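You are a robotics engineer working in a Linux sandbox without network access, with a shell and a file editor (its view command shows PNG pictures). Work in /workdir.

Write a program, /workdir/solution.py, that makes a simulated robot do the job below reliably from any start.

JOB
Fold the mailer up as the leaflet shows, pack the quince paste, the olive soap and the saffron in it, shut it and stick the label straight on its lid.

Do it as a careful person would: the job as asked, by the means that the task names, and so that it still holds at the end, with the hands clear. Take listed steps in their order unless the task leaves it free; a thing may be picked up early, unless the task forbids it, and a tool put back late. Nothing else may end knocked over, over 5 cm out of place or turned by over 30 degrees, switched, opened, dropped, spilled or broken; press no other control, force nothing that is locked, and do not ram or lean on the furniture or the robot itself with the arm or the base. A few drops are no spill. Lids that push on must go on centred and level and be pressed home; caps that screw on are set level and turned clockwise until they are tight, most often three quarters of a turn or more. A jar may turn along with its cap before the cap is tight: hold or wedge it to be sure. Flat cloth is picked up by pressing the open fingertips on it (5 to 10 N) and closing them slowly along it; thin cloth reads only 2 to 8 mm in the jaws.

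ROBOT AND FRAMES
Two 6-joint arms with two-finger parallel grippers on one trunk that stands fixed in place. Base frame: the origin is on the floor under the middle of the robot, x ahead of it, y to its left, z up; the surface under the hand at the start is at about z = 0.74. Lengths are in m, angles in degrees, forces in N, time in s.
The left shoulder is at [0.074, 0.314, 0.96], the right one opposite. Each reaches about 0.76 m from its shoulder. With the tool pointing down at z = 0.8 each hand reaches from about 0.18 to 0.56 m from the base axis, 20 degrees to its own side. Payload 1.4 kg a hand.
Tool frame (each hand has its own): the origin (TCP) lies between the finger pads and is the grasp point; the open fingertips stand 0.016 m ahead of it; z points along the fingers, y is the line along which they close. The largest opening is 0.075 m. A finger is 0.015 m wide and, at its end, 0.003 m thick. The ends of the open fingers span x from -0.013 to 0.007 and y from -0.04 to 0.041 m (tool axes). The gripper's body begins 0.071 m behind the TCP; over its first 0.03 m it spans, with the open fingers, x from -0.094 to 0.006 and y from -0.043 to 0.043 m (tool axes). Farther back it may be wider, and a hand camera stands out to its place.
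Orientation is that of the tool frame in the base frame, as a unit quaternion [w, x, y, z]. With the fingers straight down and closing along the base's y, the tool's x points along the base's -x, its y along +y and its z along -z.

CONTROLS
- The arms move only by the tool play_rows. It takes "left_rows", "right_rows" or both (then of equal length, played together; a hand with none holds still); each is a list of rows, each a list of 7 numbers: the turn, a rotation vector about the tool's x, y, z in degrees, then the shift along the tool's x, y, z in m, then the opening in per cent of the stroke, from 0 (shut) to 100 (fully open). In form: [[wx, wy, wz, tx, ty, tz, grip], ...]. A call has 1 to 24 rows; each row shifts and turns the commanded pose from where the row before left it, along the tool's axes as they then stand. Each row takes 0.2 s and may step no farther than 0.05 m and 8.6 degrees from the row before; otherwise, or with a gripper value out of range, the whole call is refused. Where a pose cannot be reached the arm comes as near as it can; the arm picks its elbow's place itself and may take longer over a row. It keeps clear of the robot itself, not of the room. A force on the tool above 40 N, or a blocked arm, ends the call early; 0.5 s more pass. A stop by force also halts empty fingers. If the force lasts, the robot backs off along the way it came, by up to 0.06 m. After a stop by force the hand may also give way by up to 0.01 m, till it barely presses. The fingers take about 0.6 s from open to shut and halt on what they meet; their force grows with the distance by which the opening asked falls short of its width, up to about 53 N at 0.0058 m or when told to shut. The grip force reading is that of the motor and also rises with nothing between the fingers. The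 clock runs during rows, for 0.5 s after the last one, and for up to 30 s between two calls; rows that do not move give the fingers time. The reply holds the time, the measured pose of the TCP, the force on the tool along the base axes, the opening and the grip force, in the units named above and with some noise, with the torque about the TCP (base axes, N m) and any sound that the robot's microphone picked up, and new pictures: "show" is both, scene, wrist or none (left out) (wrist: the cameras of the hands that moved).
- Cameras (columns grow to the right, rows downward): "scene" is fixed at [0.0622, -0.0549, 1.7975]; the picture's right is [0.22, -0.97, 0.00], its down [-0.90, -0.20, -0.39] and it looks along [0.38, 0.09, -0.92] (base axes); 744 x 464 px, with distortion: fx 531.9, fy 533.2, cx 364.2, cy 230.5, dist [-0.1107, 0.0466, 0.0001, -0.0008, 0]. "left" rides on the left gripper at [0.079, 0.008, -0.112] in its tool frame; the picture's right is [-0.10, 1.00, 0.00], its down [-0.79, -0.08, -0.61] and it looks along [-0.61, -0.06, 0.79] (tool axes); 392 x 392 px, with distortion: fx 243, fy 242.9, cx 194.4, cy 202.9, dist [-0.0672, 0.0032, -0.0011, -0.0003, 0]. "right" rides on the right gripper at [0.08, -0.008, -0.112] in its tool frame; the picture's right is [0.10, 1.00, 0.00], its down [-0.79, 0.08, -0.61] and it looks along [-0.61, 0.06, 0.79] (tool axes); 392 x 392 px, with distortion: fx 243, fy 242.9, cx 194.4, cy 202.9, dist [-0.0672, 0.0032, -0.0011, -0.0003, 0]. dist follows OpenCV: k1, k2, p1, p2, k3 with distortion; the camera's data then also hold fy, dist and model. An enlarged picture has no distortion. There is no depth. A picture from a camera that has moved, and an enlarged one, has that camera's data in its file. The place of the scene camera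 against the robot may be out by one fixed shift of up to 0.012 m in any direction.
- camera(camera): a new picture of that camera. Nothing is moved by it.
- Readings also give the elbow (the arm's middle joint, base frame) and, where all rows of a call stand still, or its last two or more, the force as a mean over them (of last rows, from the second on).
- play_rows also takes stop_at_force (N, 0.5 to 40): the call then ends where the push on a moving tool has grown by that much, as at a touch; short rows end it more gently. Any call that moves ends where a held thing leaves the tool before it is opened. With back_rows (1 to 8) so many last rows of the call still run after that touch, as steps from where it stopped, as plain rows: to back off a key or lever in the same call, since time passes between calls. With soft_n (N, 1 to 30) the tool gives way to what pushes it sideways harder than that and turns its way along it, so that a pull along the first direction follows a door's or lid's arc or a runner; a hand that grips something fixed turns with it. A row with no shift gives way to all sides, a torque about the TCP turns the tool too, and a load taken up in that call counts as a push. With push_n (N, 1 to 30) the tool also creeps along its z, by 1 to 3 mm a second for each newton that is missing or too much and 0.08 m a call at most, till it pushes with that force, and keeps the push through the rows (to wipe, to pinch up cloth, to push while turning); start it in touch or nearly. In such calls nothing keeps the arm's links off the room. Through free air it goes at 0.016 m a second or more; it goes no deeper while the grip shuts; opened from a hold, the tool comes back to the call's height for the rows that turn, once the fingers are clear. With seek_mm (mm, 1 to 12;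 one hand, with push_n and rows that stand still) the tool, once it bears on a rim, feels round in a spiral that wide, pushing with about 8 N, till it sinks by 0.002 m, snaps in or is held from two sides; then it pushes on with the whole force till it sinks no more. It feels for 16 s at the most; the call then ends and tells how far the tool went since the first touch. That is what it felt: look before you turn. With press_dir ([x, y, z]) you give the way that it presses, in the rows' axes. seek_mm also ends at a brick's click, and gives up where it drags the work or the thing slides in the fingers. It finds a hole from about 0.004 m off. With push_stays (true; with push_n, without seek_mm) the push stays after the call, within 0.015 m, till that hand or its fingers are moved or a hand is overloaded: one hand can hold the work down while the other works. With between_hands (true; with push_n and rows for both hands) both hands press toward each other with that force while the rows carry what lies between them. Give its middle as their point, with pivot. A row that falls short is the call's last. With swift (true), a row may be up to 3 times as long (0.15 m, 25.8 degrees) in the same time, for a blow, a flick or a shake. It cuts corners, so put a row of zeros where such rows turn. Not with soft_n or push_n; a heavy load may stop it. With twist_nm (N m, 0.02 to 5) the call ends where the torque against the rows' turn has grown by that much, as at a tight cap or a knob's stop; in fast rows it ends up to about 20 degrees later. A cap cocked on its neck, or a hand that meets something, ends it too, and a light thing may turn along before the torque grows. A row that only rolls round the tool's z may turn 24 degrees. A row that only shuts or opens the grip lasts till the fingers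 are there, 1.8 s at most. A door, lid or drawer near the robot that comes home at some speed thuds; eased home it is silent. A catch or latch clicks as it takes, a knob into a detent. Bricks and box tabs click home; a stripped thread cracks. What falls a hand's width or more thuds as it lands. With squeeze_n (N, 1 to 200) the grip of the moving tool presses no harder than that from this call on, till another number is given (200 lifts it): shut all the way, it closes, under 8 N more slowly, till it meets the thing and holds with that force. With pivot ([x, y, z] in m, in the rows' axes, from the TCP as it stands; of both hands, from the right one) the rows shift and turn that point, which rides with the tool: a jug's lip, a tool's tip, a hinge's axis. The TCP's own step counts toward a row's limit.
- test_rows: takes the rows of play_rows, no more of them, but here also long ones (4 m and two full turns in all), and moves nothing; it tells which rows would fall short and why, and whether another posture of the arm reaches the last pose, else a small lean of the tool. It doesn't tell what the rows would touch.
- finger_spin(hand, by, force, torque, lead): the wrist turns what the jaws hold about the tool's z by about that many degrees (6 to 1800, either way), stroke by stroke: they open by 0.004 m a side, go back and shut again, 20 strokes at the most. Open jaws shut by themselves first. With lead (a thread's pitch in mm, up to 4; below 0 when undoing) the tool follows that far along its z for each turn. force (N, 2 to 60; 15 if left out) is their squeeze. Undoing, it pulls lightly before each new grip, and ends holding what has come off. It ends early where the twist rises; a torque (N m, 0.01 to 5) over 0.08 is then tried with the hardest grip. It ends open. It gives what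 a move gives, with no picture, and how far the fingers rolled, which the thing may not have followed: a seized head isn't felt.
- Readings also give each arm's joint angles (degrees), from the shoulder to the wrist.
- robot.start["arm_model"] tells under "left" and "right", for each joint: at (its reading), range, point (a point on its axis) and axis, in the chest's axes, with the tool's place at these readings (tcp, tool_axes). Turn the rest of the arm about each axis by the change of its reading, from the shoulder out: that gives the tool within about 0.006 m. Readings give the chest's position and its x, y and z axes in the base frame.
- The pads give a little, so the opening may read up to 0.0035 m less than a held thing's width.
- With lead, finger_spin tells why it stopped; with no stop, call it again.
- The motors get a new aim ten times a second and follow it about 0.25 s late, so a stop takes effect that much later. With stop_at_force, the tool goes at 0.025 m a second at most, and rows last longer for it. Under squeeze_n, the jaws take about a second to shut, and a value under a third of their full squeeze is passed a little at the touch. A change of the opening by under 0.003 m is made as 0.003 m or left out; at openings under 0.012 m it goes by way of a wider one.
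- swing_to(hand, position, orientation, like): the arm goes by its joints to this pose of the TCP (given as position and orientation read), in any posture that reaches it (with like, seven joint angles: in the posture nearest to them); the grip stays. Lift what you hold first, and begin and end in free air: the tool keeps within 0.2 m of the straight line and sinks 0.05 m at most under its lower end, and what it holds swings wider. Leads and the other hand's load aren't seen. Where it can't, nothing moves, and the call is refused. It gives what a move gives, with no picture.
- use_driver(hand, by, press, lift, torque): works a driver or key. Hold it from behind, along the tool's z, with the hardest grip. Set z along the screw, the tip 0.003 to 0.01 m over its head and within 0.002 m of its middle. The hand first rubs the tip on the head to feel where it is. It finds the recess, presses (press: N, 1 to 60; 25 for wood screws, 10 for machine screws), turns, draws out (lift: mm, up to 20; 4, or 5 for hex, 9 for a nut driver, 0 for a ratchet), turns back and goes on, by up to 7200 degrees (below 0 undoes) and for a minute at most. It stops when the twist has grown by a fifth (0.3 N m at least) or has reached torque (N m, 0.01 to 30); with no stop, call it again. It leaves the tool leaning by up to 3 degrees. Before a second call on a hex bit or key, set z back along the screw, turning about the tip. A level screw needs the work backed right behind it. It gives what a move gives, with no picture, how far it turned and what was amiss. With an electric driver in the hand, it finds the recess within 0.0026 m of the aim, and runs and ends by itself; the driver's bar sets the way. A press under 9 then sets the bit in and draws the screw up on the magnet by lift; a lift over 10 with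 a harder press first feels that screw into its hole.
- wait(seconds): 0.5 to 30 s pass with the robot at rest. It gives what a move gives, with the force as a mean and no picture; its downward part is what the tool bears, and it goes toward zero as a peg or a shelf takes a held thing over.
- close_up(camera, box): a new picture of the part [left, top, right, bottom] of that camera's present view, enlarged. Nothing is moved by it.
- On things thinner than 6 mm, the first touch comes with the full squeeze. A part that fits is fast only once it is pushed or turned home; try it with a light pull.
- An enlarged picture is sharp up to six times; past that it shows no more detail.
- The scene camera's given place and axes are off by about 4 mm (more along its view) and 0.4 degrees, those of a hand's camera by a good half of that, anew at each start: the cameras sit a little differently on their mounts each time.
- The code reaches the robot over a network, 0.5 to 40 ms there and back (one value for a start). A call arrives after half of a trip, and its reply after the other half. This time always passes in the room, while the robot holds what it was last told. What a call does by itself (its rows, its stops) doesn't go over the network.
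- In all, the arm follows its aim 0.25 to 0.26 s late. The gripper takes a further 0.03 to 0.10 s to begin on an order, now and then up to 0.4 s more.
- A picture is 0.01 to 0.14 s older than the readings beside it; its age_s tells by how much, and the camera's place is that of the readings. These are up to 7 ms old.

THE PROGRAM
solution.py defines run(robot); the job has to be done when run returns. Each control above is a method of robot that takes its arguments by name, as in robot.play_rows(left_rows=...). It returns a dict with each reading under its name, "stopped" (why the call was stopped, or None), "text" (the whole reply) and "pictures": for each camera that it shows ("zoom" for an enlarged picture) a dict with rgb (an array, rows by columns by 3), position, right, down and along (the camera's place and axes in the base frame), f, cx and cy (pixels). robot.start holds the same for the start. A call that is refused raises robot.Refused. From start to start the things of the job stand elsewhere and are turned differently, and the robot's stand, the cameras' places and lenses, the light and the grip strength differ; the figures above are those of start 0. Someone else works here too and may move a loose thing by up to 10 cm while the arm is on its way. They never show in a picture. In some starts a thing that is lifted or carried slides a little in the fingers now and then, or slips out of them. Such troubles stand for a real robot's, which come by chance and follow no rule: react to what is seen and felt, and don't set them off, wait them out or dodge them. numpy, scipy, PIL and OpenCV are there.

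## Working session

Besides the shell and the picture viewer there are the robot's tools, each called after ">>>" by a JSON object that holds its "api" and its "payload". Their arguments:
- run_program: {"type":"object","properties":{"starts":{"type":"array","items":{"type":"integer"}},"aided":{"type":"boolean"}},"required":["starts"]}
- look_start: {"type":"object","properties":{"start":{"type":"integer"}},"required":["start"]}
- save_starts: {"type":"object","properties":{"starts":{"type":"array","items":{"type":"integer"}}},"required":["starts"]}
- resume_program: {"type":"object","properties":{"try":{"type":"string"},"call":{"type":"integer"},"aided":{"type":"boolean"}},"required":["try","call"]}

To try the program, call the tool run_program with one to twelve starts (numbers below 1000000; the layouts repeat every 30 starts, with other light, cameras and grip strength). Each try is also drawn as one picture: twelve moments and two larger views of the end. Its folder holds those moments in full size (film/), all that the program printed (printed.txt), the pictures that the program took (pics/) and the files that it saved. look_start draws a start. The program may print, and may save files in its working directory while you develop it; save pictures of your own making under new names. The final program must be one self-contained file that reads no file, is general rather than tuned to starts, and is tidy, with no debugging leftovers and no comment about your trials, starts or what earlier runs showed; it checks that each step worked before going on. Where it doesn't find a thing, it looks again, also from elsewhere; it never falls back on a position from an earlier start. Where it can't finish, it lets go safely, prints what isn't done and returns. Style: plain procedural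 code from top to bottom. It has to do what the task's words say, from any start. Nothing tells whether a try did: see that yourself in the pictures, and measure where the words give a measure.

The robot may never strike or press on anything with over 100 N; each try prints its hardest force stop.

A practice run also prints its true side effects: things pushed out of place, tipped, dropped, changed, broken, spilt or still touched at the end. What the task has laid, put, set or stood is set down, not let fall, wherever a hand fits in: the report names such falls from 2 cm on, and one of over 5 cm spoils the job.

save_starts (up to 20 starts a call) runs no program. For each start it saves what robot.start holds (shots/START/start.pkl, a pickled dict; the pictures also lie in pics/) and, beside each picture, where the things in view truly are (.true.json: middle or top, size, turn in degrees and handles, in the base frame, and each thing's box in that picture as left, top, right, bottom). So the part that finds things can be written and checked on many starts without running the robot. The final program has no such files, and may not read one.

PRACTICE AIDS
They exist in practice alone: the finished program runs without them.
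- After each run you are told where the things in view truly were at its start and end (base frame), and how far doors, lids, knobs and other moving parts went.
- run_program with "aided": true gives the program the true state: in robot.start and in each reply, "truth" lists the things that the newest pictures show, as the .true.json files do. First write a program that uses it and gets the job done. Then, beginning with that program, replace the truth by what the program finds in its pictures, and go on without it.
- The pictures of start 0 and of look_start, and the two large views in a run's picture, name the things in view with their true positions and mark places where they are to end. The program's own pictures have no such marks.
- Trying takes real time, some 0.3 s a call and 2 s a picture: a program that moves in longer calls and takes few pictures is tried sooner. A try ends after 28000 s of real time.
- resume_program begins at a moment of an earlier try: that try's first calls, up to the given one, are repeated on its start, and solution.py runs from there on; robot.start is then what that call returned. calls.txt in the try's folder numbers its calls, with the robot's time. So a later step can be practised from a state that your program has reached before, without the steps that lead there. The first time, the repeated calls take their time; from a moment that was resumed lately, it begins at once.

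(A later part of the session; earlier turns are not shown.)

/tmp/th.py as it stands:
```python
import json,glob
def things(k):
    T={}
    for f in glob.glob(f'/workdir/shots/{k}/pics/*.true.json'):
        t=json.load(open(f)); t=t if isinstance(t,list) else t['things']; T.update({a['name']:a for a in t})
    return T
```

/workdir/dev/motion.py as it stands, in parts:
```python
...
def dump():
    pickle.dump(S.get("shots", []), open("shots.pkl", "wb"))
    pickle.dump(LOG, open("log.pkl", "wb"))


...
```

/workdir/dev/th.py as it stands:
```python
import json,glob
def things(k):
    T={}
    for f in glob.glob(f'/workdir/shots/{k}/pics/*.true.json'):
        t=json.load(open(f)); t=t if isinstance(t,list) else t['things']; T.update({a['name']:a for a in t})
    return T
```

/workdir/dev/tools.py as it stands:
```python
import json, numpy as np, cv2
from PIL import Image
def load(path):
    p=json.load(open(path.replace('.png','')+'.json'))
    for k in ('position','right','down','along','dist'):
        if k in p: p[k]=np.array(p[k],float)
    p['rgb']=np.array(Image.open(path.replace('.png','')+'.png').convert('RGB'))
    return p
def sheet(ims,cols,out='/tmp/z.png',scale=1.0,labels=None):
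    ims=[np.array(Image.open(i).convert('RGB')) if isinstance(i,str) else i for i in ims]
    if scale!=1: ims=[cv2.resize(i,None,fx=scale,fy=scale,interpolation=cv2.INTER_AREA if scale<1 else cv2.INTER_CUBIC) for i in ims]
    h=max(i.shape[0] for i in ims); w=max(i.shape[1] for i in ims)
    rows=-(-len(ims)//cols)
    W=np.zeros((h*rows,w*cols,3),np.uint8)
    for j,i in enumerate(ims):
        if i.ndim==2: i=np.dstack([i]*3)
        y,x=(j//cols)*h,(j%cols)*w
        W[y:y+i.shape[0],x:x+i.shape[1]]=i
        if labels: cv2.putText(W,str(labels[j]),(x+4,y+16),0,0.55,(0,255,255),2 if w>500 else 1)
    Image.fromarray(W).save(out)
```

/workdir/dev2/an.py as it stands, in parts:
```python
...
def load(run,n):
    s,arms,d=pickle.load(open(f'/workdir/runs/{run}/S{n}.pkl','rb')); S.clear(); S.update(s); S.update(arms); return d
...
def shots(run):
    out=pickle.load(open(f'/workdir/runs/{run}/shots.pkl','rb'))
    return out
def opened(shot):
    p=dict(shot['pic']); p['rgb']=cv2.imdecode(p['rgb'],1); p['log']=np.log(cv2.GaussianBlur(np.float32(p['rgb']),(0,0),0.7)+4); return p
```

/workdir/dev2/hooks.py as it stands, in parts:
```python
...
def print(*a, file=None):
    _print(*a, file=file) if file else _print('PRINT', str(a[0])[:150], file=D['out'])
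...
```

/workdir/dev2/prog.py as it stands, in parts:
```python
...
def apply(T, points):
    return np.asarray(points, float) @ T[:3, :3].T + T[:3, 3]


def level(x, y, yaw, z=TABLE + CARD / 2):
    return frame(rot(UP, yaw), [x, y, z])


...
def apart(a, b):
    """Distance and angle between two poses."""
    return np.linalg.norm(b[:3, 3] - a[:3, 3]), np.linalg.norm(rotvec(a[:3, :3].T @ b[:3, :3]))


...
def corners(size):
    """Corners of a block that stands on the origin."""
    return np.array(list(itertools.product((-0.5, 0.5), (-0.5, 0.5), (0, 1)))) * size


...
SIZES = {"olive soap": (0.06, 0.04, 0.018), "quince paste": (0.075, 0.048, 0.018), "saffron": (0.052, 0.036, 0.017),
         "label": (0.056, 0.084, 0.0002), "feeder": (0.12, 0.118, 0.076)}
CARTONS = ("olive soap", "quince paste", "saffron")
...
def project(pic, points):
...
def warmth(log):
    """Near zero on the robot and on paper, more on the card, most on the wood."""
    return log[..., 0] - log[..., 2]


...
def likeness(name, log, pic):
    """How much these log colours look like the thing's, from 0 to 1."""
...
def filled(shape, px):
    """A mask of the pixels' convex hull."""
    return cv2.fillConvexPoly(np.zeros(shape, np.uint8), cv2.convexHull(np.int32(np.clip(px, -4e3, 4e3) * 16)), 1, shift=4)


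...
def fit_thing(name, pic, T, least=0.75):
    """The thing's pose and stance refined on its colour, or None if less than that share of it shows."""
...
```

```bash
cd /workdir; cat src/7_close.py; cat dev2/hooks.py dev2/build.py
```

```text
# ---------------------------------------------------------------- packing and shutting

LID_HINGE = np.array([0.053, 0.065])
LID_LENGTH = 0.1047


def pack_cartons():
    """The quince paste pushes the soap over to the left, and the saffron pushes both."""
    hand_over("right", level(0.40, 0.10, -92), x=0.045, wall=90)
    let_go()
    park()
    for name, xs in zip(CARTONS, ((-0.032,), (0.026, 0.002), (0.052, 0.045))):
        if not inside(name):
            S["things"].update({"mailer": (S["M"], (0.19, 0.115, 0.066)),
                                "lid": (S["M"] @ shift(0.075 * Y), (0.28, 0.04, 0.23))})
            pack(name, xs)


def push_wing(hand):
    """Pushes a wing in with one finger and squeezes it flat on the lid, so that it springs back to square."""
    s, held = SIGN[hand], aimed(OTHER[hand])
    lid = panel_frames({"back": 91, "lid": -12})["lid"]
    R = tool_axes([-s * cos_sin(50)[1], -cos_sin(50)[0], 0], s * X)

    def tip(angle, gap, force=0.0):
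        (c, d), radius = cos_sin(angle), np.interp(angle, [20, 50], [0.046, 0.042])
        depth = radius * d + np.interp(angle, [0, 20, 50, 90, 140], [-0.005, 0.004, 0.002, 0.001, 0.004])
        point = [s * (0.0865 + radius * c + 0.0015 * d), np.interp(angle, [40, 80], [0.166, 0.176]), depth - gap / 2]
        return S["M"] @ lid @ frame(R, point), lid[:3, :3] @ [-s * force * d, 0, force * c], gap
    start = tip(-25, 0.02)[0]
    fly(hand, shifted(backed(start, 0.03), [0.01 * s, 0, 0.02]), gap=0.02)
    go(hand, start, (held, -16 * UP), step=0.02)
    go(hand, [tip(-5, 0.02), tip(10, 0.03, 2), tip(25, 0.045, 3), tip(45, 0.06, 2.5)], step=0.006)
    go(hand, [tip(angle, 0.07, 1.9) for angle in (58, 72, 85, 100, 115, 130)])
    go(hand, [tip(140, 0.056, 1.5), (S["M"] @ lid @ frame(R, [0.046 * s, 0.178, 0.005]), -s * X, 0.0)], step=0.003, hold=3,
       squeeze_n=200)
    pause(3)
    go(hand, [tip(140, 0.056)] + [tip(angle, 0.07) for angle in (120, 100, 80)])
    go(hand, shifted(backed(aimed(hand), 0.04), [0.02 * s, 0, 0.02]), (held, -8 * UP), step=0.03)
    fly(hand, standby(hand), hold=1)


def fold_wings():
    for hand, goal, grip in (("left", level(0.41, 0.07, -78), dict(x=0.045)),
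                             ("right", level(0.41, 0.10, -98), dict(x=0.04, lean=1.1, height=0.045))):
        if S["angles"].get(f"{hand} wing", 0) < 86:
            hand_over(OTHER[hand], goal, wall=89.5, **grip)
            see()
            fold(f"{hand} wing", 98, 86, lambda: push_wing(hand), tries=2)


def on_tuck(lid, tuck, x=0.04, radius=0.038):
    """The right hand's pose that pinches the tuck flap from its right corner."""
    c, d = cos_sin(42)
    F = panel_frames({"back": 91, "lid": lid, "tuck": tuck})["tuck"]
    return S["M"] @ F @ frame(tool_axes([-d, -c, 0], X), [x, 0.2237 + radius, 0])


def bend_tuck():
    """Pinches the tuck flap and rolls it in past square; the right hand keeps it there."""
    start = on_tuck(-12, 18)
    fly("right", backed(start, 0.07), gap=0.052)
    go("right", start, step=0.02)
    go("right", start, gap=0.0, squeeze_n=200, hold=1)
    require(opening("right") > 0.001, "the tuck flap is not between the fingers")
    go("right", [(on_tuck(np.interp(angle, [18, 80], [-12, -21]), angle), np.interp(angle, [18, 50], [0, 1]) * (2 * Y - 6 * UP))
                 for angle in np.linspace(18, 108, 13)[1:]], step=0.01, turn=6)


def ridge_axes(lid):
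    return leaning(-1, 45, np.interp(lid, [-20, 0, 25, 50, 62, 80, 90], [10, 7, -6, -22, -25, 0, 5]), 0)


def astride_ridge(lid, tuck, radius, force, extra=0.0):
    """The left jaws over the ridge of lid and tuck flap: one finger on the flap at this radius, one behind the lid."""
    m, n, R = np.array(cos_sin(lid)), np.array(cos_sin(lid + tuck)), ridge_axes(lid)
    p = LID_HINGE + LID_LENGTH * np.array([-m[1], m[0]]) + radius * np.array([-n[1], n[0]]) + CARD / 2 * n
    gap = min(((LID_HINGE - p) @ m + CARD / 2) / abs(R[1:, 1] @ m) + extra, STROKE)
    return finger(S["M"] @ frame(R, [-0.012, *p]), 0.006, -np.sign(R[1, 1]) * gap / 2), np.array([0, *force]), gap


def on_lid(lid, force, gap=0.044):
    """The left hand's rear finger on the lid near the ridge."""
    m, R = np.array(cos_sin(lid)), ridge_axes(lid)
    p = LID_HINGE + (LID_LENGTH - 0.033) * np.array([-m[1], m[0]]) + CARD / 2 * m
    return finger(S["M"] @ frame(R, [-0.012, *p]), 0.006, np.sign(R[1, 1]) * gap / 2), -force * UP, gap


def take_over_tuck():
    """The left jaws come down over the ridge and keep the flap bent, and the right hand leaves."""
    first = astride_ridge(-17, 106, 0.047, (0, 0), 0.016)
    fly("left", [S["M"] @ frame(leaning(-1, 40, -12, 0), [-0.1, -0.02, 0.2]), shifted(first[0], [-0.03, 0, 0.025])], gap=0.068)
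    go("left", [first, astride_ridge(-17, 110, 0.047, (0.2, -4), 0.008)])
    go("right", aimed("right"))
    go("right", aimed("right"), gap=0.012, hold=1)
    go("right", [on_tuck(-21, 105, 0.05, 0.07), on_tuck(-21, 95, 0.08, 0.085)], step=0.015)
    fly("right", standby("right"))


def lower_lid():
    """Swings the lid down till the tuck flap is inside the front wall, and presses it home."""
    go("left", [astride_ridge(*key) for key in (
        (-10, 114, 0.047, (0.5, -4.8), 0.002), (0, 114, 0.047, (0.6, -4.6)), (12, 114, 0.047, (0.6, -4.5)),
        (25, 114, 0.047, (1, -4.5)), (38, 114, 0.047, (1.2, -4.2)), (50, 114, 0.047, (1.5, -4)),
        (56, 114, 0.046, (1.5, -4)), (63, 114, 0.044, (1.5, -4.2)))], step=0.005, hold=1)
    go("left", [on_lid(72, 4.5), on_lid(80, 4.5), on_lid(90, 5)], step=0.004)
    go("left", on_lid(90, 10), hold=5)
    end = on_lid(90, 0)[0]
    go("left", [end, raised(end, 0.01), shifted(end, [0, -0.02, 0.09])])
    stand_by()


def shut_lid():
    if S["held"] and S["held"][0] == "left":
        carry(level(0.41, 0.10, -90))
    else:
        hand_over("left", level(0.41, 0.10, -90), x=0.04, lean=1.1, wall=89.5, height=0.045)
    see()
    bend_tuck()
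    let_go()
    take_over_tuck()
    lower_lid()
    S["angles"]["tuck"] = 88
    see({"lid": 88})
    require(S["angles"]["lid"] > 84, "the lid doesn't stay shut")


# ---------------------------------------------------------------- the label

LABEL_PLACE = np.array([0.019, 0.0, 0.064])


def label_grip(pitch, turn):
    """The hand's pose on the label's free end, in the label's frame: the jaws' plane is pitched, the hand turned in it."""
    return frame(rot(X, -pitch) @ rot(UP, turn) @ tool_axes(Y, X), [0, -0.029, 0.003])


def laying(turn, slope, pitch, height=0.0):
    """The hand's pose with the label's far end over its place on the lid and its near end raised by the slope."""
    far = LABEL_PLACE + [0, 0.042, height]
    return S["M"] @ frame(label_grip(pitch, turn)[:3, :3], far + rot(X, -slope) @ (-0.071 * Y))


def take_label():
    """Pinches the end that overhangs the feeder and peels the label off; returns the hand's turn on it."""
    L = find("label")
    grips = [(pitch, turn) for pitch in (30, 40, 50) for turn in (-15, 0, -25, 15)]
    usable = [grip for grip in grips if fits("right", L @ label_grip(*grip), 0.03, but=["label", "feeder"])
              and best_joints("right", laying(grip[1], 8, 30))[1] < 0.5]
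    pitch, turn = usable[0] if usable else min(grips, key=lambda grip: best_joints("right", L @ label_grip(*grip))[1])

    def moved(back, up):
        return L @ shift([0, -back, up]) @ label_grip(pitch, turn)
    fly("right", [moved(0.02, 0.1), moved(0.03, 0.03)], gap=0.034)
    go("right", [moved(0.022, 0), moved(0, 0)], step=0.01, hold=1)
    go("right", moved(0, 0), gap=0.0, squeeze_n=15, hold=2)
    go("right", [moved(-0.003, 0.012), moved(-0.008, 0.03), moved(-0.01, 0.055)], step=0.004)
    go("right", moved(0, 0.11), step=0.015)
    return turn


def lay_label(turn):
    """Lays the label down from its far end on; the left hand keeps it there while the right slides off the glue."""
    fly("right", laying(turn, 30, 30, 0.05))
    go("right", laying(turn, 30, 30, 0.008), hold=1)
    go("right", [laying(turn, slope, max(slope, 26)) for slope in (30, 20, 12, 8)], step=0.004, hold=1)
    press("left", LABEL_PLACE + 0.016 * Y, [0.6, -0.25, -0.8], 7, (0, 0, 0.04), camera=0.3 * Y - X)
    end = aimed("right")
    go("right", end, gap=0.006, hold=2)
    go("right", [shifted(end, [0, -0.016, 0.002]), shifted(end, [0, -0.026, 0.004])], step=0.004)
    go("right", [shifted(end, [0, -0.028, 0.03]), shifted(end, [0.1, -0.01, 0.06])], step=0.02)
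    fly("right", parked("right"))
    unpress("left", (0, 0, 0.025))


def press_label():
    """Dabs the label down along its whole length."""
    def over(y, height):
        return finger(at(LABEL_PLACE + [0, y, height], [0.05, 0.25, -1], -Y), x=0.006)
    fly("left", over(0.012, 0.02), gap=0.03)
    for y in (0.012, -0.001, -0.013, -0.025, -0.037, 0.025, 0.037):
        go("left", [over(y, 0.008), over(y, 0.002), over(y, 0), *[(over(y, -0.001), -8 * UP)] * 3, over(y, 0), over(y, 0.008)],
           step=0.012)
    go("left", over(0, 0.05), step=0.02)
    park()


def stick_label():
    lay_label(take_label())
    press_label()


# ================= development hooks
import re as _re, sys as _sys, pickle as _pk, traceback as _tb, time as _time, functools as _ft
D = dict(mis=-1, n=0, truth={}, gauge=np.eye(4), log=[], shots=[], cheat=False, depth=0, fresh=[], leans={'right': (0, -8) * 4, 'left': (-8, 0) * 4})
_NAMES = {"front wall": "front", "back wall": "back", "lid": "lid", "tuck flap": "tuck"}
for _s in HANDS:
    for _a, _b in (("front ear", "front ear"), ("back ear", "back ear"), ("lid wing", "wing"), ("outer wall", "outer"), ("wall top", "top"), ("inner wall", "inner")):
        _NAMES[f"{_s} {_a}"] = f"{_s} {_b}"
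def _short(k): return ''.join(w[0] for w in k.split()).upper() if ' ' in k else k[:2]
def say(*a): print(*a, file=D['out'])
def true_angles(): return {_NAMES[k[7:]]: t["now"] for k, t in D["truth"].items() if "now" in t and k[7:] in _NAMES}
def true_pose(name="mailer"):
    t = D["truth"].get(name)
    if t is None: return None
    z = TABLE + CARD / 2 if name == "mailer" else t["centre"][2] - t["size"][2] / 2
    return D["gauge"] @ level(*t["centre"][:2], t["yaw"], z)
def fmt(T): return 'None' if T is None else f"({T[0,3]*1000:.0f},{T[1,3]*1000:.0f},{yaw_of(T):.1f})"
def off(A, B):
    if A is None or B is None: return '-'
    E = np.linalg.inv(B) @ A
    return f"[{E[0,3]*1000:.1f},{E[1,3]*1000:.1f},{yaw_of(E):.1f}]"
def state():
    M = true_pose()
    return f"M{fmt(M)} t{D['truth'].get('mailer',{}).get('tilt')} mine{off(S['M'], M)} " + ' '.join(f"{_short(k)}{v:.0f}" for k, v in sorted(true_angles().items()) if abs(v) > 1.5)
_call = call
def call(name, **kw):
    r = _call(name, **kw)
    D["n"] += 1
    if name == "test_rows":
        if "fall short" in r["text"]: say(f"  ?? {D['n']} {[f.name + ':' + str(f.lineno) for f in _tb.extract_stack()[-5:-2]]} " + _re.sub(r"(, \d+)+ ", "..", r["text"])[:200])
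        return r
    if "truth" in r:
        D["truth"].update({t["name"]: t for t in r["truth"]}); D["fresh"] = [t["name"] for t in r["truth"]]
    stack = [f.name for f in _tb.extract_stack() if f.filename == say.__code__.co_filename and f.name not in ('call', 'drive', 'go', 'fly', 'wrapper', 'run', 'experiment', 'steps', '<lambda>', 'traced', 'attempt')]
    line = next((f.lineno for f in _tb.extract_stack()[::-1] if f.name == stack[-1]), 0) if stack else 0
    if "left_position" in r:
        Mi = np.linalg.inv(S["M"]); s = f"{D['n']} {r.get('time_s', 0):.0f}s {stack[-1] if stack else ''}:{line}"
        for h in HANDS:
            if h + "_rows" in kw:
                T, A = pose(h), aimed(h)
                s += f" |{h[0]} p{np.round(apply(Mi, T[:3, 3]) * 1000).astype(int).tolist()} e{np.round(Mi[:3, :3] @ (T[:3, 3] - A[:3, 3]) * 1000).astype(int).tolist()} F{np.round(Mi[:3, :3] @ r[h + '_ft_force']).astype(int).tolist()} g{r[h + '_opening'] * 1000:.0f}" + (f"/{r[h + '_grasp_force']:.0f}" if r[h + '_grasp_force'] > 2 else '')
        s = s.replace(', ', ',')
        if "truth" in r: s += ' |' + state()
        heard = [l for l in r["text"].splitlines() if "heard" in l.lower()]
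        if r.get("stopped") or "out of reach" in r["text"] or heard:
            note = f"  !! {D['n']} {stack[-1] if stack else ''}:{line} {r.get('stopped') or ''} {' '.join(heard)} " + ' '.join(l for l in r['text'].splitlines() if 'out of reach' in l)[:200]
            s += '\n' + note
            if "held thing" not in note: say(note[:260])
        print(s, file=D['calls'])
        D["log"].append(dict(n=D["n"], fn=stack, line=line, q={h: joints(h) for h in HANDS}, aim={h: S[h]["aim"] for h in HANDS}, gap={h: r[h + "_opening"] for h in HANDS},
                             F={h: r[h + "_ft_force"] for h in HANDS}, errors={h: S[h]["errors"] for h in HANDS}, M=S["M"], true=true_pose(), angles=true_angles(), mine=dict(S["angles"])))
    return r
_snapshot = snapshot
def snapshot(camera, box=None):
    pic = _snapshot(camera, box)
    stack = [f.name for f in _tb.extract_stack() if f.filename == say.__code__.co_filename and f.name not in ('wrapper', 'run', 'experiment', 'steps', '<lambda>', 'snapshot')]
    D["shots"].append(dict(n=D["n"], fn=stack, pic={k: (cv2.imencode('.png', v)[1] if k == 'rgb' else v) for k, v in pic.items() if k != 'log'}, truth=dict(D["truth"]), fresh=D["fresh"], gauge=D["gauge"],
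                           M=S["M"], angles=dict(S["angles"]), q={h: joints(h) for h in HANDS}, tip={h: pose(h) for h in HANDS}, gap={h: opening(h) for h in HANDS}, held=S["held"], ask=D.get("ask"),
                           things=dict(S["things"])))
    return pic
def checkpoint():
    _pk.dump(({k: v for k, v in S.items() if k != "robot" and k not in HANDS}, {h: {**S[h], "sightings": S[h]["sightings"] if not S["angles"] else []} for h in HANDS},
              {k: D[k] for k in ("n", "truth", "gauge")}), open(f"S{D['n']}.pkl", "wb"))
def _wrap(name, save):
    f = globals()[name]
    @_ft.wraps(f)
    def wrapper(*a, **kw):
        if save and not __import__('os').path.exists(f"S{D['n']}.pkl"): checkpoint()
        n0, t0 = D["n"], S["reply"].get("time_s", 0)
        args = ','.join(fmt(x) if isinstance(x, np.ndarray) and x.shape == (4, 4) else str(x) for x in a if not callable(x))
        D["depth"] += 1
        try:
            r = f(*a, **kw)
        except Trouble as e:
            say(f"{'.' * D['depth']}{name}({args}) @{n0}-{D['n']} TROUBLE {e} {state()}"); raise
        finally:
            D["depth"] -= 1
        extra = state()
        if name == "find": extra = f"{fmt(r)} off{off(r, true_pose(a[0]))}" + ('' if S["things"][a[0]][1] == SIZES[a[0]] else ' STANDS')
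        if name in ("pick", "shove", "stow"):
            t = D["truth"].get(a[0]); extra = f"{r} " + (f"{fmt(true_pose(a[0]))} in box{off(true_pose(a[0]), true_pose())} z{t['centre'][2]} t{t['tilt']}" if t else '')
        if name in ("take_label", "lay_label", "press_label"):
            t = D["truth"].get("label"); extra += f" label{off(true_pose('label'), true_pose())} z{t['foot_top_z']} t{t['tilt']}" if t else ''
        if name == "sight": extra = f"{len(S[a[0]]['sightings'])} views miss{np.round(calibrate(a[0]), 1)} err{np.round(S[a[0]]['errors'][:6], 1)} {np.round(S[a[0]]['errors'][6:9] * 1000)}"; args = a[0]
        say(f"{'.' * (D['depth'] + 1)}{name}({args}) @{n0}-{D['n']} {S['reply'].get('time_s', 0):.0f}s {extra}")
        return r
    globals()[name] = wrapper
_find_blank = find_blank
def find_blank():
    r = _find_blank()
    if "mailer" in D["truth"] and not D.get("gauged"):
        D["gauge"] = np.eye(4); D["gauge"] = S["M"] @ np.linalg.inv(true_pose()); D["gauged"] = True
    return r
_see = see
def see(creases={}, **kw):
    D["ask"] = dict(creases)
    n0 = len(D["shots"]); M0 = S["M"]
    if S["held"]: follow(); M0 = S["M"]
    held = S["held"]
    try: _see(creases)
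    finally:
        ta = true_angles()
        say('.' * (D['depth'] + 1) + f"see @{D['n']} {''.join(s['pic']['camera'][0] for s in D['shots'][n0:])} {off(M0, true_pose())}->{off(S['M'], true_pose())} m{D['mis']:.2f} " + ' '.join(f"{'*' * (k in creases)}{_short(k)}{v:.0f}/{ta.get(k, np.nan):.0f}" for k, v in S["angles"].items() if k in creases or abs(v - ta.get(k, v)) > 6))
    if D["cheat"]:
        S["M"] = true_pose(); S["M"] = level(*S["M"][:2, 3], yaw_of(S["M"])); S["held"] = held
        S["angles"].update({k: ta.get(k, v) for k, v in S["angles"].items()})
_mismatch = mismatch
def mismatch(*a):
    D["mis"] = _mismatch(*a); return D["mis"]
for _n in ("sight find shove pick drag break_crease raise_back crease_back push_front_wall pinch carry hand_over push_ear stand_back_wall_up roll_side latch_side "
           "withdraw stow pack push_wing bend_tuck take_over_tuck lower_lid take_label lay_label press_label").split():
    if _n in globals(): _wrap(_n, _n not in ("find", "sight", "pick"))
def steps(a=0, b=99, cheat=None):
    if cheat is not None: D["cheat"] = cheat
    for k, (step, name) in list(enumerate(STEPS))[a:b]:
        checkpoint(); say(f"== {k} {step.__name__} @{D['n']} {S['reply'].get('time_s', 0):.0f}s real {_time.time() - D['t0']:.0f}s cpu {_time.process_time():.0f}s")
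        def traced():
            try: step()
            except Trouble as e:
                say("FAIL", e, [f"{f.name}:{f.lineno}" for f in _tb.extract_tb(e.__traceback__) if f.name not in ('wrapper', 'traced', 'require')], f"@{D['n']}"); checkpoint()
                scene_of(apply(S["M"], corners([0.4, 0.4, 0.2])), 0); raise
        if not attempt(traced, D.get("tries", 3)): raise Trouble("gave up")
def run(robot):
    D.update(out=open("log.txt", "w", buffering=1), calls=open("calls_log.txt", "w", buffering=1), t0=_time.time(), n=0, log=[], shots=[], truth={}, gauge=np.eye(4), gauged=False)
    np.set_printoptions(precision=1, suppress=True)
    if not RESUME: begin(robot)
    else:
        S["robot"] = robot
        cands = [_pk.load(open(f"/workdir/runs/{a}/S{b}.pkl", "rb")) for a, b in zip(RESUME[::2], RESUME[1::2])]
        s, arms, d = min(cands, key=lambda c: np.abs(np.array(c[0]["reply"]["chest position"]) - robot.start.get("chest position", 0)).sum() * 1000 + sum(np.abs(np.array(c[0]["reply"][h + "_joint angles"]) - robot.start.get(h + "_joint angles", 0)).sum() for h in HANDS) + abs(c[0]["reply"]["time_s"] - robot.start.get("time_s", 0)))
        S.update({'clicks': 0, 'latched': [], **s}); S.update(arms); D.update(d, gauged=True)
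    try:
        experiment()
    except Trouble as e:
        say("TROUBLE", e, [f"{f.name}:{f.lineno}" for f in _tb.extract_tb(e.__traceback__) if f.name not in ('wrapper', 'run', 'experiment', 'steps', 'require')])
        try:
            scene_of(apply(S["M"], corners([0.4, 0.4, 0.2])), 0); [snapshot(h) for h in HANDS]
        except Exception: pass
    except Exception:
        say(_tb.format_exc()[-900:])
    finally:
        checkpoint(); say(f"== end @{D['n']} {S['reply'].get('time_s', 0):.0f}s real {_time.time() - D['t0']:.0f}s cpu {_time.process_time():.0f}s", state())
        _pk.dump(D["log"], open("log.pkl", "wb")); _pk.dump(D["shots"], open("shots.pkl", "wb"))
_drive = drive
def drive(paths, hold=0, **options):
    n = D.get("fine")
    if not n: return _drive(paths, hold, **options)
    total = max(map(len, paths.values()))
    for k in range(0, total, n):
        _drive({h: p[min(k, len(p) - 1):k + n] for h, p in paths.items()}, hold if k + n >= total else 0, **options)
_print = print
def print(*a, file=None):
    _print(*a, file=file) if file else _print('PRINT', str(a[0])[:150], file=D['out'])
def probe_limits(hand):
    q0 = np.array([-20.0 * SIGN[hand], 20, 90, 40, 80, 0]); out = []
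    def ok(q):
        qs = [*np.linspace(read_joints(hand), q0, 8)[1:], *np.linspace(q0, q, 17)[1:]]
        poses = [S[hand]["command"], *(chain(hand, q)[0] for q in qs)]
        moves = [np.linalg.inv(a) @ b for a, b in zip(poses, poses[1:])]
        t = call("test_rows", **{hand + "_rows": [[float(v) for v in (*rotvec(m[:3, :3]), *m[:3, 3], 100)] for m in moves]})["text"]
        return "fall short" not in t
    o = D['out']; D['out'] = open('/dev/null', 'w')
    for j, lim in ((3, 88), (5, 118), (5, -118), (4, 2), (2, 2)):
        a, b = q0[j], lim + 8 * np.sign(lim - q0[j])
        for _ in range(7):
            q = q0.copy(); q[j] = (a + b) / 2
            a, b = (q[j], b) if ok(q) else (a, q[j])
        out.append((j, round(a, 1)))
    D['out'] = o; say('limits', hand, out, S[hand]["errors"][:6])
"""python3 dev2/build.py            -> the plain program in solution.py (and dev2/prog.py)
python3 dev2/build.py 'code' [RUN N] -> program + hooks; code runs in place of run()'s body (steps(a,b) runs steps)."""
import sys,glob,textwrap
src='\n\n'.join(open(f).read().strip('\n')+'\n' for f in sorted(glob.glob('/workdir/src/[0-9]*.py')))
open('/workdir/dev2/prog.py','w').write(src)
if len(sys.argv)>1:
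    if sys.argv[1]=='-': sys.exit()
    src+='\n\n'+open('/workdir/dev2/hooks.py').read()+f'\nRESUME={tuple(sys.argv[2:])!r}\n\ndef experiment():\n'+textwrap.indent(sys.argv[1],'    ')+'\n'
open('/workdir/solution.py','w').write(src)
```

```bash
cd /workdir; cat runs/096_start11/log.txt | cut -c1-220 | head -70; cat dev2/ed.py; cat /tmp/g; cat dev2/fake.py | head -80
```

```text
== 0 survey @0 0s real 0s cpu 0s
.sight(left) @4-20 22s 3 views miss[1.2 1.2 1. ] err[ 0.3 -1.4  0.6 -1.1  0.4  1.1] [ 4. -1.  2.]
.sight(right) @20-36 43s 3 views miss[0.9 1.5 0.9] err[-0.6 -1.8  1.6 -1.8 -0.  -1.9] [1. 8. 2.]
limits left [(3, np.float64(88.6)), (5, np.float64(120.1)), (5, np.float64(-120.1)), (4, np.float64(0.7)), (2, np.float64(-5.2))] [ 0.3 -1.4  0.6 -1.1  0.4  1.1]
limits right [(3, np.float64(88.6)), (5, np.float64(120.1)), (5, np.float64(-120.1)), (4, np.float64(0.7)), (2, np.float64(-5.2))] [-0.6 -1.8  1.6 -1.8 -0.  -1.9]
== 1 clear_table @106 43s real 62s cpu 3s
.find(label) @106-108 43s (592,-222,-111.8) off[0.3,-2.6,0.2]
.find(olive soap) @108-110 43s (344,367,118.7) off[1.5,0.7,-179.3]
.find(quince paste) @110-112 43s (522,441,109.2) off[-1.7,-0.5,-0.8]
.find(saffron) @112-114 43s (429,-282,112.4) off[2.2,-0.1,0.4]
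.pick(olive soap,left,0,20,0) @117-125 56s False (412,359,-62.0) in box[172.0,-153.6,162.0] z0.749 t0
.find(olive soap) @125-127 56s (414,359,118.7) off[1.5,1.1,-179.3]
.find(quince paste) @127-129 56s (522,441,109.2) off[-1.7,-0.5,-0.8]
.find(saffron) @129-131 56s (429,-282,112.4) off[2.2,-0.1,0.4]
.pick(olive soap,left,0,20,0) @134-142 68s False (412,359,-62.0) in box[172.0,-153.6,162.0] z0.749 t0
.find(olive soap) @142-144 68s (414,359,118.7) off[1.5,1.1,-179.3]
.find(quince paste) @144-146 68s (522,441,109.2) off[-1.7,-0.5,-0.8]
.find(saffron) @146-148 68s (429,-282,112.4) off[2.2,-0.1,0.4]
.pick(olive soap,left,0,20,0) @151-159 79s False (412,359,-62.0) in box[172.0,-153.6,162.0] z0.749 t0
.find(olive soap) @159-161 79s (414,359,118.7) off[1.5,1.1,-179.3]
.find(quince paste) @161-163 79s (522,441,109.2) off[-1.7,-0.5,-0.8]
.find(saffron) @163-165 79s (429,-282,112.4) off[2.2,-0.1,0.4]
.pick(olive soap,left,0,20,0) @168-176 90s False (412,359,-62.0) in box[172.0,-153.6,162.0] z0.749 t0
.find(olive soap) @176-178 90s (414,359,118.7) off[1.5,1.1,-179.3]
.find(quince paste) @178-180 90s (522,441,109.2) off[-1.7,-0.5,-0.8]
.find(saffron) @180-182 90s (429,-282,112.4) off[2.2,-0.1,0.4]
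.pick(olive soap,left,0,20,0) @185-193 101s False (412,359,-62.0) in box[172.0,-153.6,162.0] z0.749 t0
.find(olive soap) @193-195 101s (414,359,118.7) off[1.5,1.1,-179.3]
.find(quince paste) @195-197 101s (522,441,109.2) off[-1.7,-0.5,-0.8]
.find(saffron) @197-199 101s (429,-282,112.4) off[2.2,-0.1,0.4]
.pick(olive soap,left,0,20,0) @202-210 112s False (412,359,-62.0) in box[172.0,-153.6,162.0] z0.749 t0
.find(olive soap) @210-212 112s (414,359,118.7) off[1.5,1.1,-179.3]
.find(quince paste) @212-214 112s (522,441,109.2) off[-1.7,-0.5,-0.8]
.find(saffron) @214-216 112s (429,-282,112.4) off[2.2,-0.1,0.4]
.pick(olive soap,left,0,20,0) @219-227 123s False (412,359,-62.0) in box[172.0,-153.6,162.0] z0.749 t0
.find(olive soap) @227-229 123s (414,359,118.7) off[1.5,1.1,-179.3]
.find(quince paste) @229-231 123s (522,441,109.2) off[-1.7,-0.5,-0.8]
.find(saffron) @231-233 123s (429,-282,112.4) off[2.2,-0.1,0.4]
.pick(olive soap,left,0,20,0) @236-244 134s False (412,359,-62.0) in box[172.0,-153.6,162.0] z0.749 t0
.find(olive soap) @244-246 134s (414,359,118.7) off[1.5,1.1,-179.3]
.find(quince paste) @246-248 134s (522,441,109.2) off[-1.7,-0.5,-0.8]
.find(saffron) @248-250 134s (429,-282,112.4) off[2.2,-0.1,0.4]
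.pick(olive soap,left,0,20,0) @253-261 146s False (412,359,-62.0) in box[172.0,-153.6,162.0] z0.749 t0
.find(olive soap) @261-263 146s (414,359,118.7) off[1.5,1.1,-179.3]
.find(quince paste) @263-265 146s (522,441,109.2) off[-1.7,-0.5,-0.8]
.find(saffron) @265-267 146s (429,-282,112.4) off[2.2,-0.1,0.4]
.pick(olive soap,left,0,20,0) @270-278 157s False (412,359,-62.0) in box[172.0,-153.6,162.0] z0.749 t0
.find(olive soap) @278-280 157s (413,359,117.5) off[1.0,0.4,179.5]
.find(quince paste) @280-282 157s (522,441,109.2) off[-1.7,-0.5,-0.8]
.find(saffron) @282-284 157s (429,-282,112.4) off[2.2,-0.1,0.4]
.pick(olive soap,left,0,20,0) @287-295 168s False (412,359,-62.0) in box[172.0,-153.6,162.0] z0.749 t0
.find(olive soap) @295-297 168s (414,359,118.7) off[1.5,1.1,-179.3]
.find(quince paste) @297-299 168s (522,441,109.2) off[-1.7,-0.5,-0.8]
.find(saffron) @299-301 168s (429,-282,112.4) off[2.2,-0.1,0.4]
.pick(olive soap,left,0,20,0) @304-312 179s False (412,359,-62.0) in box[172.0,-153.6,162.0] z0.749 t0
FAIL the cartons stay in the way ['clear_table:1225'] @312
PRINT Trouble: the cartons stay in the way.
PRINT The left hand is hindered: the left hand can't reach.
PRINT The right hand is hindered: the right hand can't reach.
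.withdraw() @313-325 187s M(429,129,136.0) t0 mine[-0.0,0.0,-0.0] 
.find(label) @325-327 187s (592,-222,-111.8) off[0.3,-2.6,0.2]
.find(olive soap) @327-329 187s (414,359,118.7) off[1.5,1.1,-179.3]
.find(quince paste) @329-331 187s (522,441,109.2) off[-1.7,-0.5,-0.8]
.find(saffron) @331-333 187s (429,-282,112.4) off[2.2,-0.1,0.4]
.pick(olive soap,left,0,20,0) @336-344 198s False (412,359,-62.0) in box[172.0,-153.6,162.0] z0.749 t0
.find(olive soap) @344-346 198s (414,359,118.7) off[1.5,1.1,-179.3]
.find(quince paste) @346-348 198s (522,441,109.2) off[-1.7,-0.5,-0.8]
.find(saffron) @348-350 198s (429,-282,112.4) off[2.2,-0.1,0.4]
.pick(olive soap,left,0,20,0) @353-361 209s False (412,359,-62.0) in box[172.0,-153.6,162.0] z0.749 t0
.find(olive soap) @361-363 209s (414,359,118.7) off[1.5,1.1,-179.3]
def edit(p,*pairs):
    p='/workdir/src/'+p if '/' not in p else p
    s=open(p).read()
    for a,b in pairs:
        if s.count(a)!=1: print('FAILED',p,s.count(a),repr(a[:70]))
        else: s=s.replace(a,b)
    open(p,'w').write(s)
def cut(p,a,b,new):
    p='/workdir/src/'+p if '/' not in p else p
    s=open(p).read(); i=s.find(a); j=s.find(b,i+1) if b else len(s)
    if min(i,j)<0: print('FAILED cut',p,a,b)
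    else: open(p,'w').write(s[:i]+new+s[j:])
#!/bin/bash
# /tmp/g run a b [sed-expr] : compact calls
awk -v a=$2 -v b=$3 '($1>=a && $1<=b)|| ($2>=a && $2<=b && $1=="!!")' /workdir/runs/$1/calls_log.txt | grep -v " pause:" | sed -E "s/ mine\S+//; s/ [0-9]+s ([a-z_]+):/ \1:/; ${4:-s/zzz//}" | cut -c1-${5:-190}
"""A robot without physics or pictures, to try the planning."""
import sys,types,pickle,json,glob,time,traceback; sys.path[:0]=['/workdir/dev2','/workdir/dev']
import prog as P
from prog import *
from th import things
W={}
def fake_call(name,**kw):
    if name=='test_rows': return dict(text='ok')
    r=dict(S['reply']); r.update(text='heard: click',stopped=None)
    if name=='play_rows':
        W['t']+=0.2*len(kw.get('left_rows') or kw['right_rows'])+0.5; W['calls']+=1
        for h in HANDS:
            if h+'_rows' in kw:
                q=S[h]['aim']; q=q-S[h]['errors'][:6]-FLEX*torques(h,q,S[h]['push'],1.0); a=np.zeros(7); a[JOINTS]=q; r[h+'_joint angles']=a
                T=chain(h,q)[0]; x,y,z,w=Rotation.from_matrix(T[:3,:3]).as_quat(); r[h+'_position']=T[:3,3]; r[h+'_orientation']=[w,x,y,z]
                r[h+'_opening']=max(0.002,S[h]['gap']+(0.004 if kw.get('squeeze_n')==7 else 0))
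    if name=='wait': W['t']+=kw['seconds']
    S['reply']=r; return r
P.call=fake_call
def true(name):
    t=W['things'][name]; return level(*t['centre'][:2],t['yaw'],TABLE+CARD/2 if name=='mailer' else P.HEIGHTS[name])
def setup(k,errors=0):
    st=pickle.load(open(f'/workdir/shots/{k}/start.pkl','rb'))
    begin(types.SimpleNamespace(start=st,Refused=KeyError)); W.update(t=0,calls=0,things=things(k),k=k)
    W['at']={n:true(n) for n in ('mailer','label',*CARTONS) if n in W['things']}
    S['M']=W['at']['mailer']
    rng=np.random.default_rng(k)
    for h in HANDS: S[h]['errors'][:6]=errors*rng.uniform(-1,1,6); start_afresh(h)
def find(name):
    S['things'][name]=W['at'][name],SIZES[name]
    if name=='label': S['things']['feeder']=W['at'][name]@FEEDER,SIZES['feeder']
    return W['at'][name]
P.find=find; P.snapshot=lambda *a:None; P.fit_thing=lambda name,pic,T,least=0:(T,SIZES[name])
def see(creases={},**kw): S['angles'].update(creases)
def stowed(name,*a):
    _st(name,*a); W["at"][name]=S["things"][name][0]; return True
_st=P.stow; P.stow=stowed
P.see=see; P.find_blank=lambda:False
def scene_of(*a):
    p=dict(S['scene']); p['log']=np.log(cv2.GaussianBlur(np.float32(p['rgb']),(0,0),0.7)+4); return p
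P.scene_of=scene_of
_wp=P.waiting_place
def wp(name,*a):
    C=_wp(name,*a); W['at'][name]=C; W.setdefault('moves',[]).append((name,a,C[:2,3].round(2).tolist())); return C
P.waiting_place=wp
_sh=P.shove
def sh(name):
    r=_sh(name); W.setdefault('moves',[]).append(('shove',name,r)); W['at'][name]=shift([0.05,0,0])@W['at'][name]; return r
P.shove=sh
_drag=P.drag
def drag(goal):
    _drag(goal); W['drags']=W.get('drags',0)+1; M=between(S['M'],goal,10)[7]; S['M']=level(*M[:2,3],yaw_of(M))
P.drag=drag
def sight(hand,views):
    W.setdefault('views',[]).append(int(sum(best_joints(hand,viewing(hand,apply(S['M'],0.03*Y),l,r))[1]<1 for l,r in views)))
P.sight=sight
if __name__=='__main__':
    a,b=int(sys.argv[2]),int(sys.argv[3])
    for k in eval(sys.argv[1]):
        W.clear(); t0=time.time()
        try:
            setup(k,float(sys.argv[4]) if sys.argv[4:] else 0)
            park(); [sight(h,VIEWS[:3]) for h in HANDS]; out=''
            for step,_ in STEPS[a:b]:
                step(); out+=f" {W['t']:.0f}"
        except Exception as e:
            out+=f" {e!r} "+str([f"{f.name}:{f.lineno}" for f in traceback.extract_tb(e.__traceback__)][1:])
        print(k,out,'calls',W['calls'],'views',W.get('views'),'drags',W.get('drags'),W.get('moves'),f"cpu {time.time()-t0:.0f}",flush=True)
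```

```bash
cd /workdir; /tmp/g 096_start11 134 143; cat /tmp/v.py; cat dev2/an.py | head -40; python3 - <<'E'
import sys; sys.path[:0]=['dev2']
import pickle
sh=pickle.load(open('runs/096_start11/shots.pkl','rb'))
for i,s in enumerate(sh[:40]): print(i,s['n'],s['fn'][-2:],s['pic']['camera'],end='; ')
E
```

```text
136 pick:1157 |l p[171,-155,65] e[-1,0,0] F[0,0,2] g65 |M(429,129,136.0) t0 
140 pick:1167 |l p[171,-157,127] e[-1,-2,2] F[3,1,-2] g65 |M(429,129,136.0) t0 
142 pick:1168 |l p[393,-107,232] e[-1,0,3] F[-1,-3,1] g65 |M(429,129,136.0) t0 
"""sheet of a run's shots: /tmp/v.py run cols [indices] [width]"""
import sys; sys.path[:0]=['/workdir/dev2','/workdir/dev']
from an import *
from tools import sheet
sh=shots(sys.argv[1]); idx=eval(sys.argv[3]) if sys.argv[3:] and sys.argv[3] else range(len(sh)); w=int(sys.argv[4]) if sys.argv[4:] else 392
ims=[cv2.imdecode(sh[i]['pic']['rgb'],1) for i in idx]
sheet([cv2.resize(im,None,fx=w/im.shape[1],fy=w/im.shape[1],interpolation=cv2.INTER_AREA) for im in ims],int(sys.argv[2]),labels=[f"{i} n{sh[i]['n']} {sh[i]['pic']['camera']}" for i in idx])
import sys,pickle,glob,types; sys.path[:0]=['/workdir/dev2','/workdir/dev']
import prog as P
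from prog import *
np.set_printoptions(precision=1,suppress=True,linewidth=200)
def load(run,n):
    s,arms,d=pickle.load(open(f'/workdir/runs/{run}/S{n}.pkl','rb')); S.clear(); S.update(s); S.update(arms); return d
def log(run): return {e['n']:e for e in pickle.load(open(f'/workdir/runs/{run}/log.pkl','rb'))}
def shots(run):
    out=pickle.load(open(f'/workdir/runs/{run}/shots.pkl','rb'))
    return out
def opened(shot):
    p=dict(shot['pic']); p['rgb']=cv2.imdecode(p['rgb'],1); p['log']=np.log(cv2.GaussianBlur(np.float32(p['rgb']),(0,0),0.7)+4); return p
0 3 ['spot_blank', 'scene_of'] scene; 1 4 ['spot_blank', 'scene_of'] scene; 2 8 ['survey', 'sight'] left; 3 12 ['survey', 'sight'] left; 4 16 ['survey', 'sight'] left; 5 19 ['spot_blank', 'scene_of'] scene; 6 20 ['spot_blank', 'scene_of'] scene; 7 24 ['survey', 'sight'] right; 8 28 ['survey', 'sight'] right; 9 32 ['survey', 'sight'] right; 10 35 ['spot_blank', 'scene_of'] scene; 11 36 ['spot_blank', 'scene_of'] scene; 12 107 ['find', 'scene_of'] scene; 13 108 ['find', 'scene_of'] scene; 14 109 ['find', 'scene_of'] scene; 15 110 ['find', 'scene_of'] scene; 16 111 ['find', 'scene_of'] scene; 17 112 ['find', 'scene_of'] scene; 18 113 ['find', 'scene_of'] scene; 19 114 ['find', 'scene_of'] scene; 20 121 ['set_aside', 'pick'] left; 21 126 ['find', 'scene_of'] scene; 22 127 ['find', 'scene_of'] scene; 23 128 ['find', 'scene_of'] scene; 24 129 ['find', 'scene_of'] scene; 25 130 ['find', 'scene_of'] scene; 26 131 ['find', 'scene_of'] scene; 27 138 ['set_aside', 'pick'] left; 28 143 ['find', 'scene_of'] scene; 29 144 ['find', 'scene_of'] scene; 30 145 ['find', 'scene_of'] scene; 31 146 ['find', 'scene_of'] scene; 32 147 ['find', 'scene_of'] scene; 33 148 ['find', 'scene_of'] scene; 34 155 ['set_aside', 'pick'] left; 35 160 ['find',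 'scene_of'] scene; 36 161 ['find', 'scene_of'] scene; 37 162 ['find', 'scene_of'] scene; 38 163 ['find', 'scene_of'] scene; 39 164 ['find', 'scene_of'] scene; 
```

```bash
cd /workdir; cat > /tmp/t1.py <<'E'
from an import *
sh=shots('096_start11'); load('096_start11',106)
ims=[]
for i in (20,27,34):
    s=sh[i]; pic=opened(s); C=s['things']['olive soap'][0]
    r=P.fit_thing('olive soap',pic,C,0.0)
    like=P.likeness('olive soap',pic['log'],pic)
    print(i, None if r is None else (apart(C,r[0]),r[1]), P.fit_thing('olive soap',pic,C,0.4) is not None)
    im=pic['rgb'].copy()
    for T,size,col in ((C,SIZES['olive soap'],(255,0,0)),)+(((r[0],r[1],(0,0,255)),) if r else ()):
        px=project(pic,apply(T,corners(size))); cv2.polylines(im,[cv2.convexHull(np.int32(px))],True,col,1)
    ims.append(np.vstack([im,np.uint8(np.dstack([like]*3)*255)]))
cv2.imwrite('/tmp/z.png',np.hstack(ims))
E
PYTHONPATH=dev2 python3 /tmp/t1.py
```

```text
Traceback (most recent call last):
  File "/tmp/t1.py", line 1, in <module>
    from an import *
  File "/workdir/dev2/an.py", line 2, in <module>
    import prog as P
  File "/workdir/dev2/prog.py", line 9, in <module>
    import cv2
ModuleNotFoundError: No module named 'cv2'
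```

View /tmp/z.png

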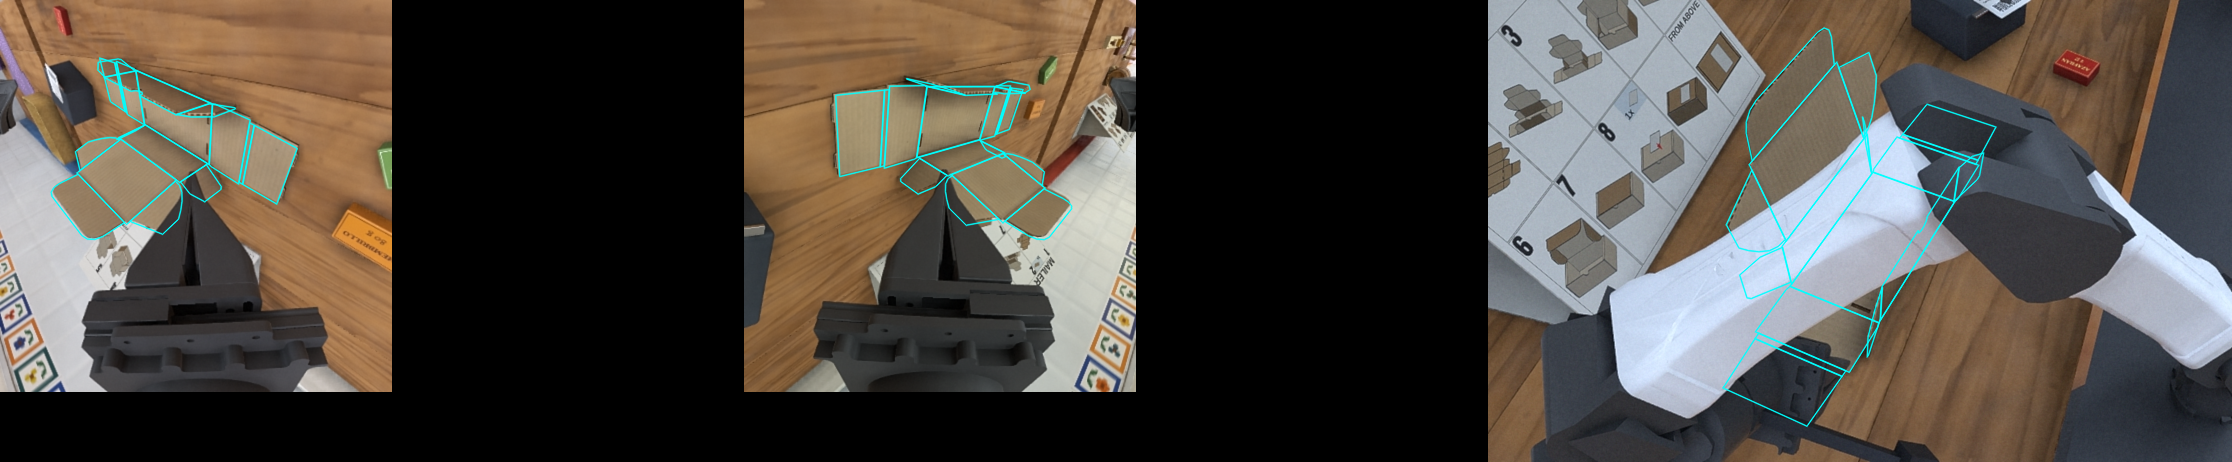

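```bash
cd /workdir; sed -i '1i import sys; sys.path[:0]=["/workdir/dev2"]' /tmp/t1.py; python3 /tmp/t1.py
```

```text
20 None False
27 ((np.float64(0.01011187420807834), np.float64(0.0)), (0.06, 0.018, 0.04)) False
34 ((np.float64(0.011597413504743208), np.float64(6.24999999999375)), (0.06, 0.018, 0.04)) False
```

View /tmp/z.png

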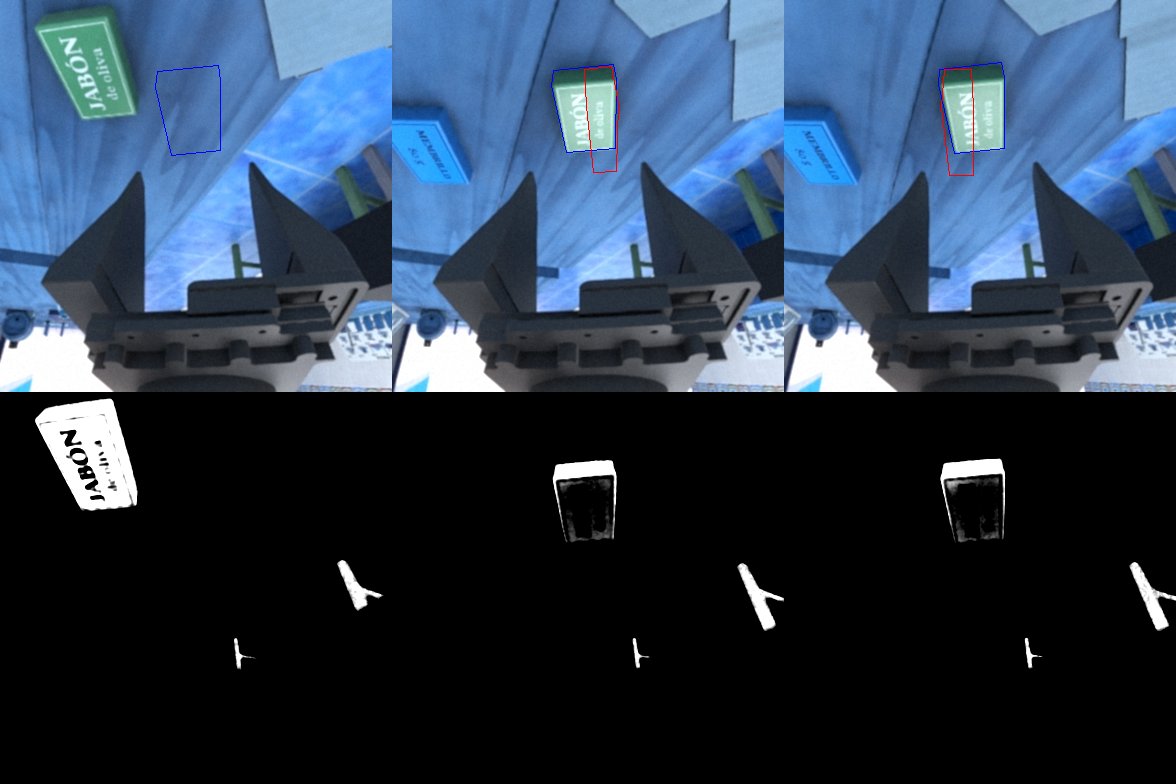

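```bash
cd /workdir; cat > /tmp/t1.py <<'E'
import sys; sys.path[:0]=["/workdir/dev2"]
from an import *
import os
rows=[]
for f in sorted(glob.glob('runs/0[89]*/shots.pkl')):
    run=f.split('/')[1]
    try: sh=shots(run)
    except Exception: continue
    seen=set()
    for i,s in enumerate(sh):
        if s['fn'][-1] not in ('pick','stow','look_with') and not (s['fn'][-2:]==['find','scene_of']): continue
        pic=opened(s)
        wood = pic["log"][::4, ::4][warmth(pic["log"][::4, ::4]) > 0.55]
        wood=np.median(wood,axis=0) if len(wood) else None
        if wood is None: continue
        for name in CARTONS:
            t=s['truth'].get(name)
            if t is None or name not in s['fresh'] or t['tilt']>5: continue
            T=s['gauge']@level(*t['centre'][:2],t['yaw'],t['centre'][2]-t['size'][2]/2)
            top=corners(np.array(SIZES[name])*[0.8,0.8,1])[1::2]
            px=project(pic,apply(T,top))
            if (px<0).any() or (px>pic['rgb'].shape[1::-1]).any() or ((apply(T,top)-pic['position'])@pic['along']).min()<0.05: continue
            m=filled(pic['log'].shape[:2],px)>0
            if m.sum()<150: continue
            key=(run,name,pic['camera'],tuple(np.round(pic['position'],2)),tuple(np.round(T[:2,3],2)))
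            if key in seen: continue
            seen.add(key)
            v=pic['log'][m]; like=likeness(name,v,pic).mean()
            med=np.median(v,axis=0)
            rows.append((name,pic['camera'],run,i,like,med[0]-med[1],med[1]-med[2],med[0]-wood[0],wood[0]-wood[1],wood[1]-wood[2]))
pickle.dump(rows,open('/tmp/col.pkl','wb'))
for name in CARTONS:
    r=sorted([x for x in rows if x[0]==name],key=lambda x:x[4])
    print(name,len(r),'median',np.round(np.median([x[4:] for x in r],axis=0)*100))
    for x in r[:14]: print('  ',x[1:4],np.round(np.array(x[4:])*100).astype(int))
E
python3 /tmp/t1.py
```

```text
Traceback (most recent call last):
  File "/tmp/t1.py", line 11, in <module>
    if s['fn'][-1] not in ('pick','stow','look_with') and not (s['fn'][-2:]==['find','scene_of']): continue
       ~~~~~~~^^^^
IndexError: list index out of range
```

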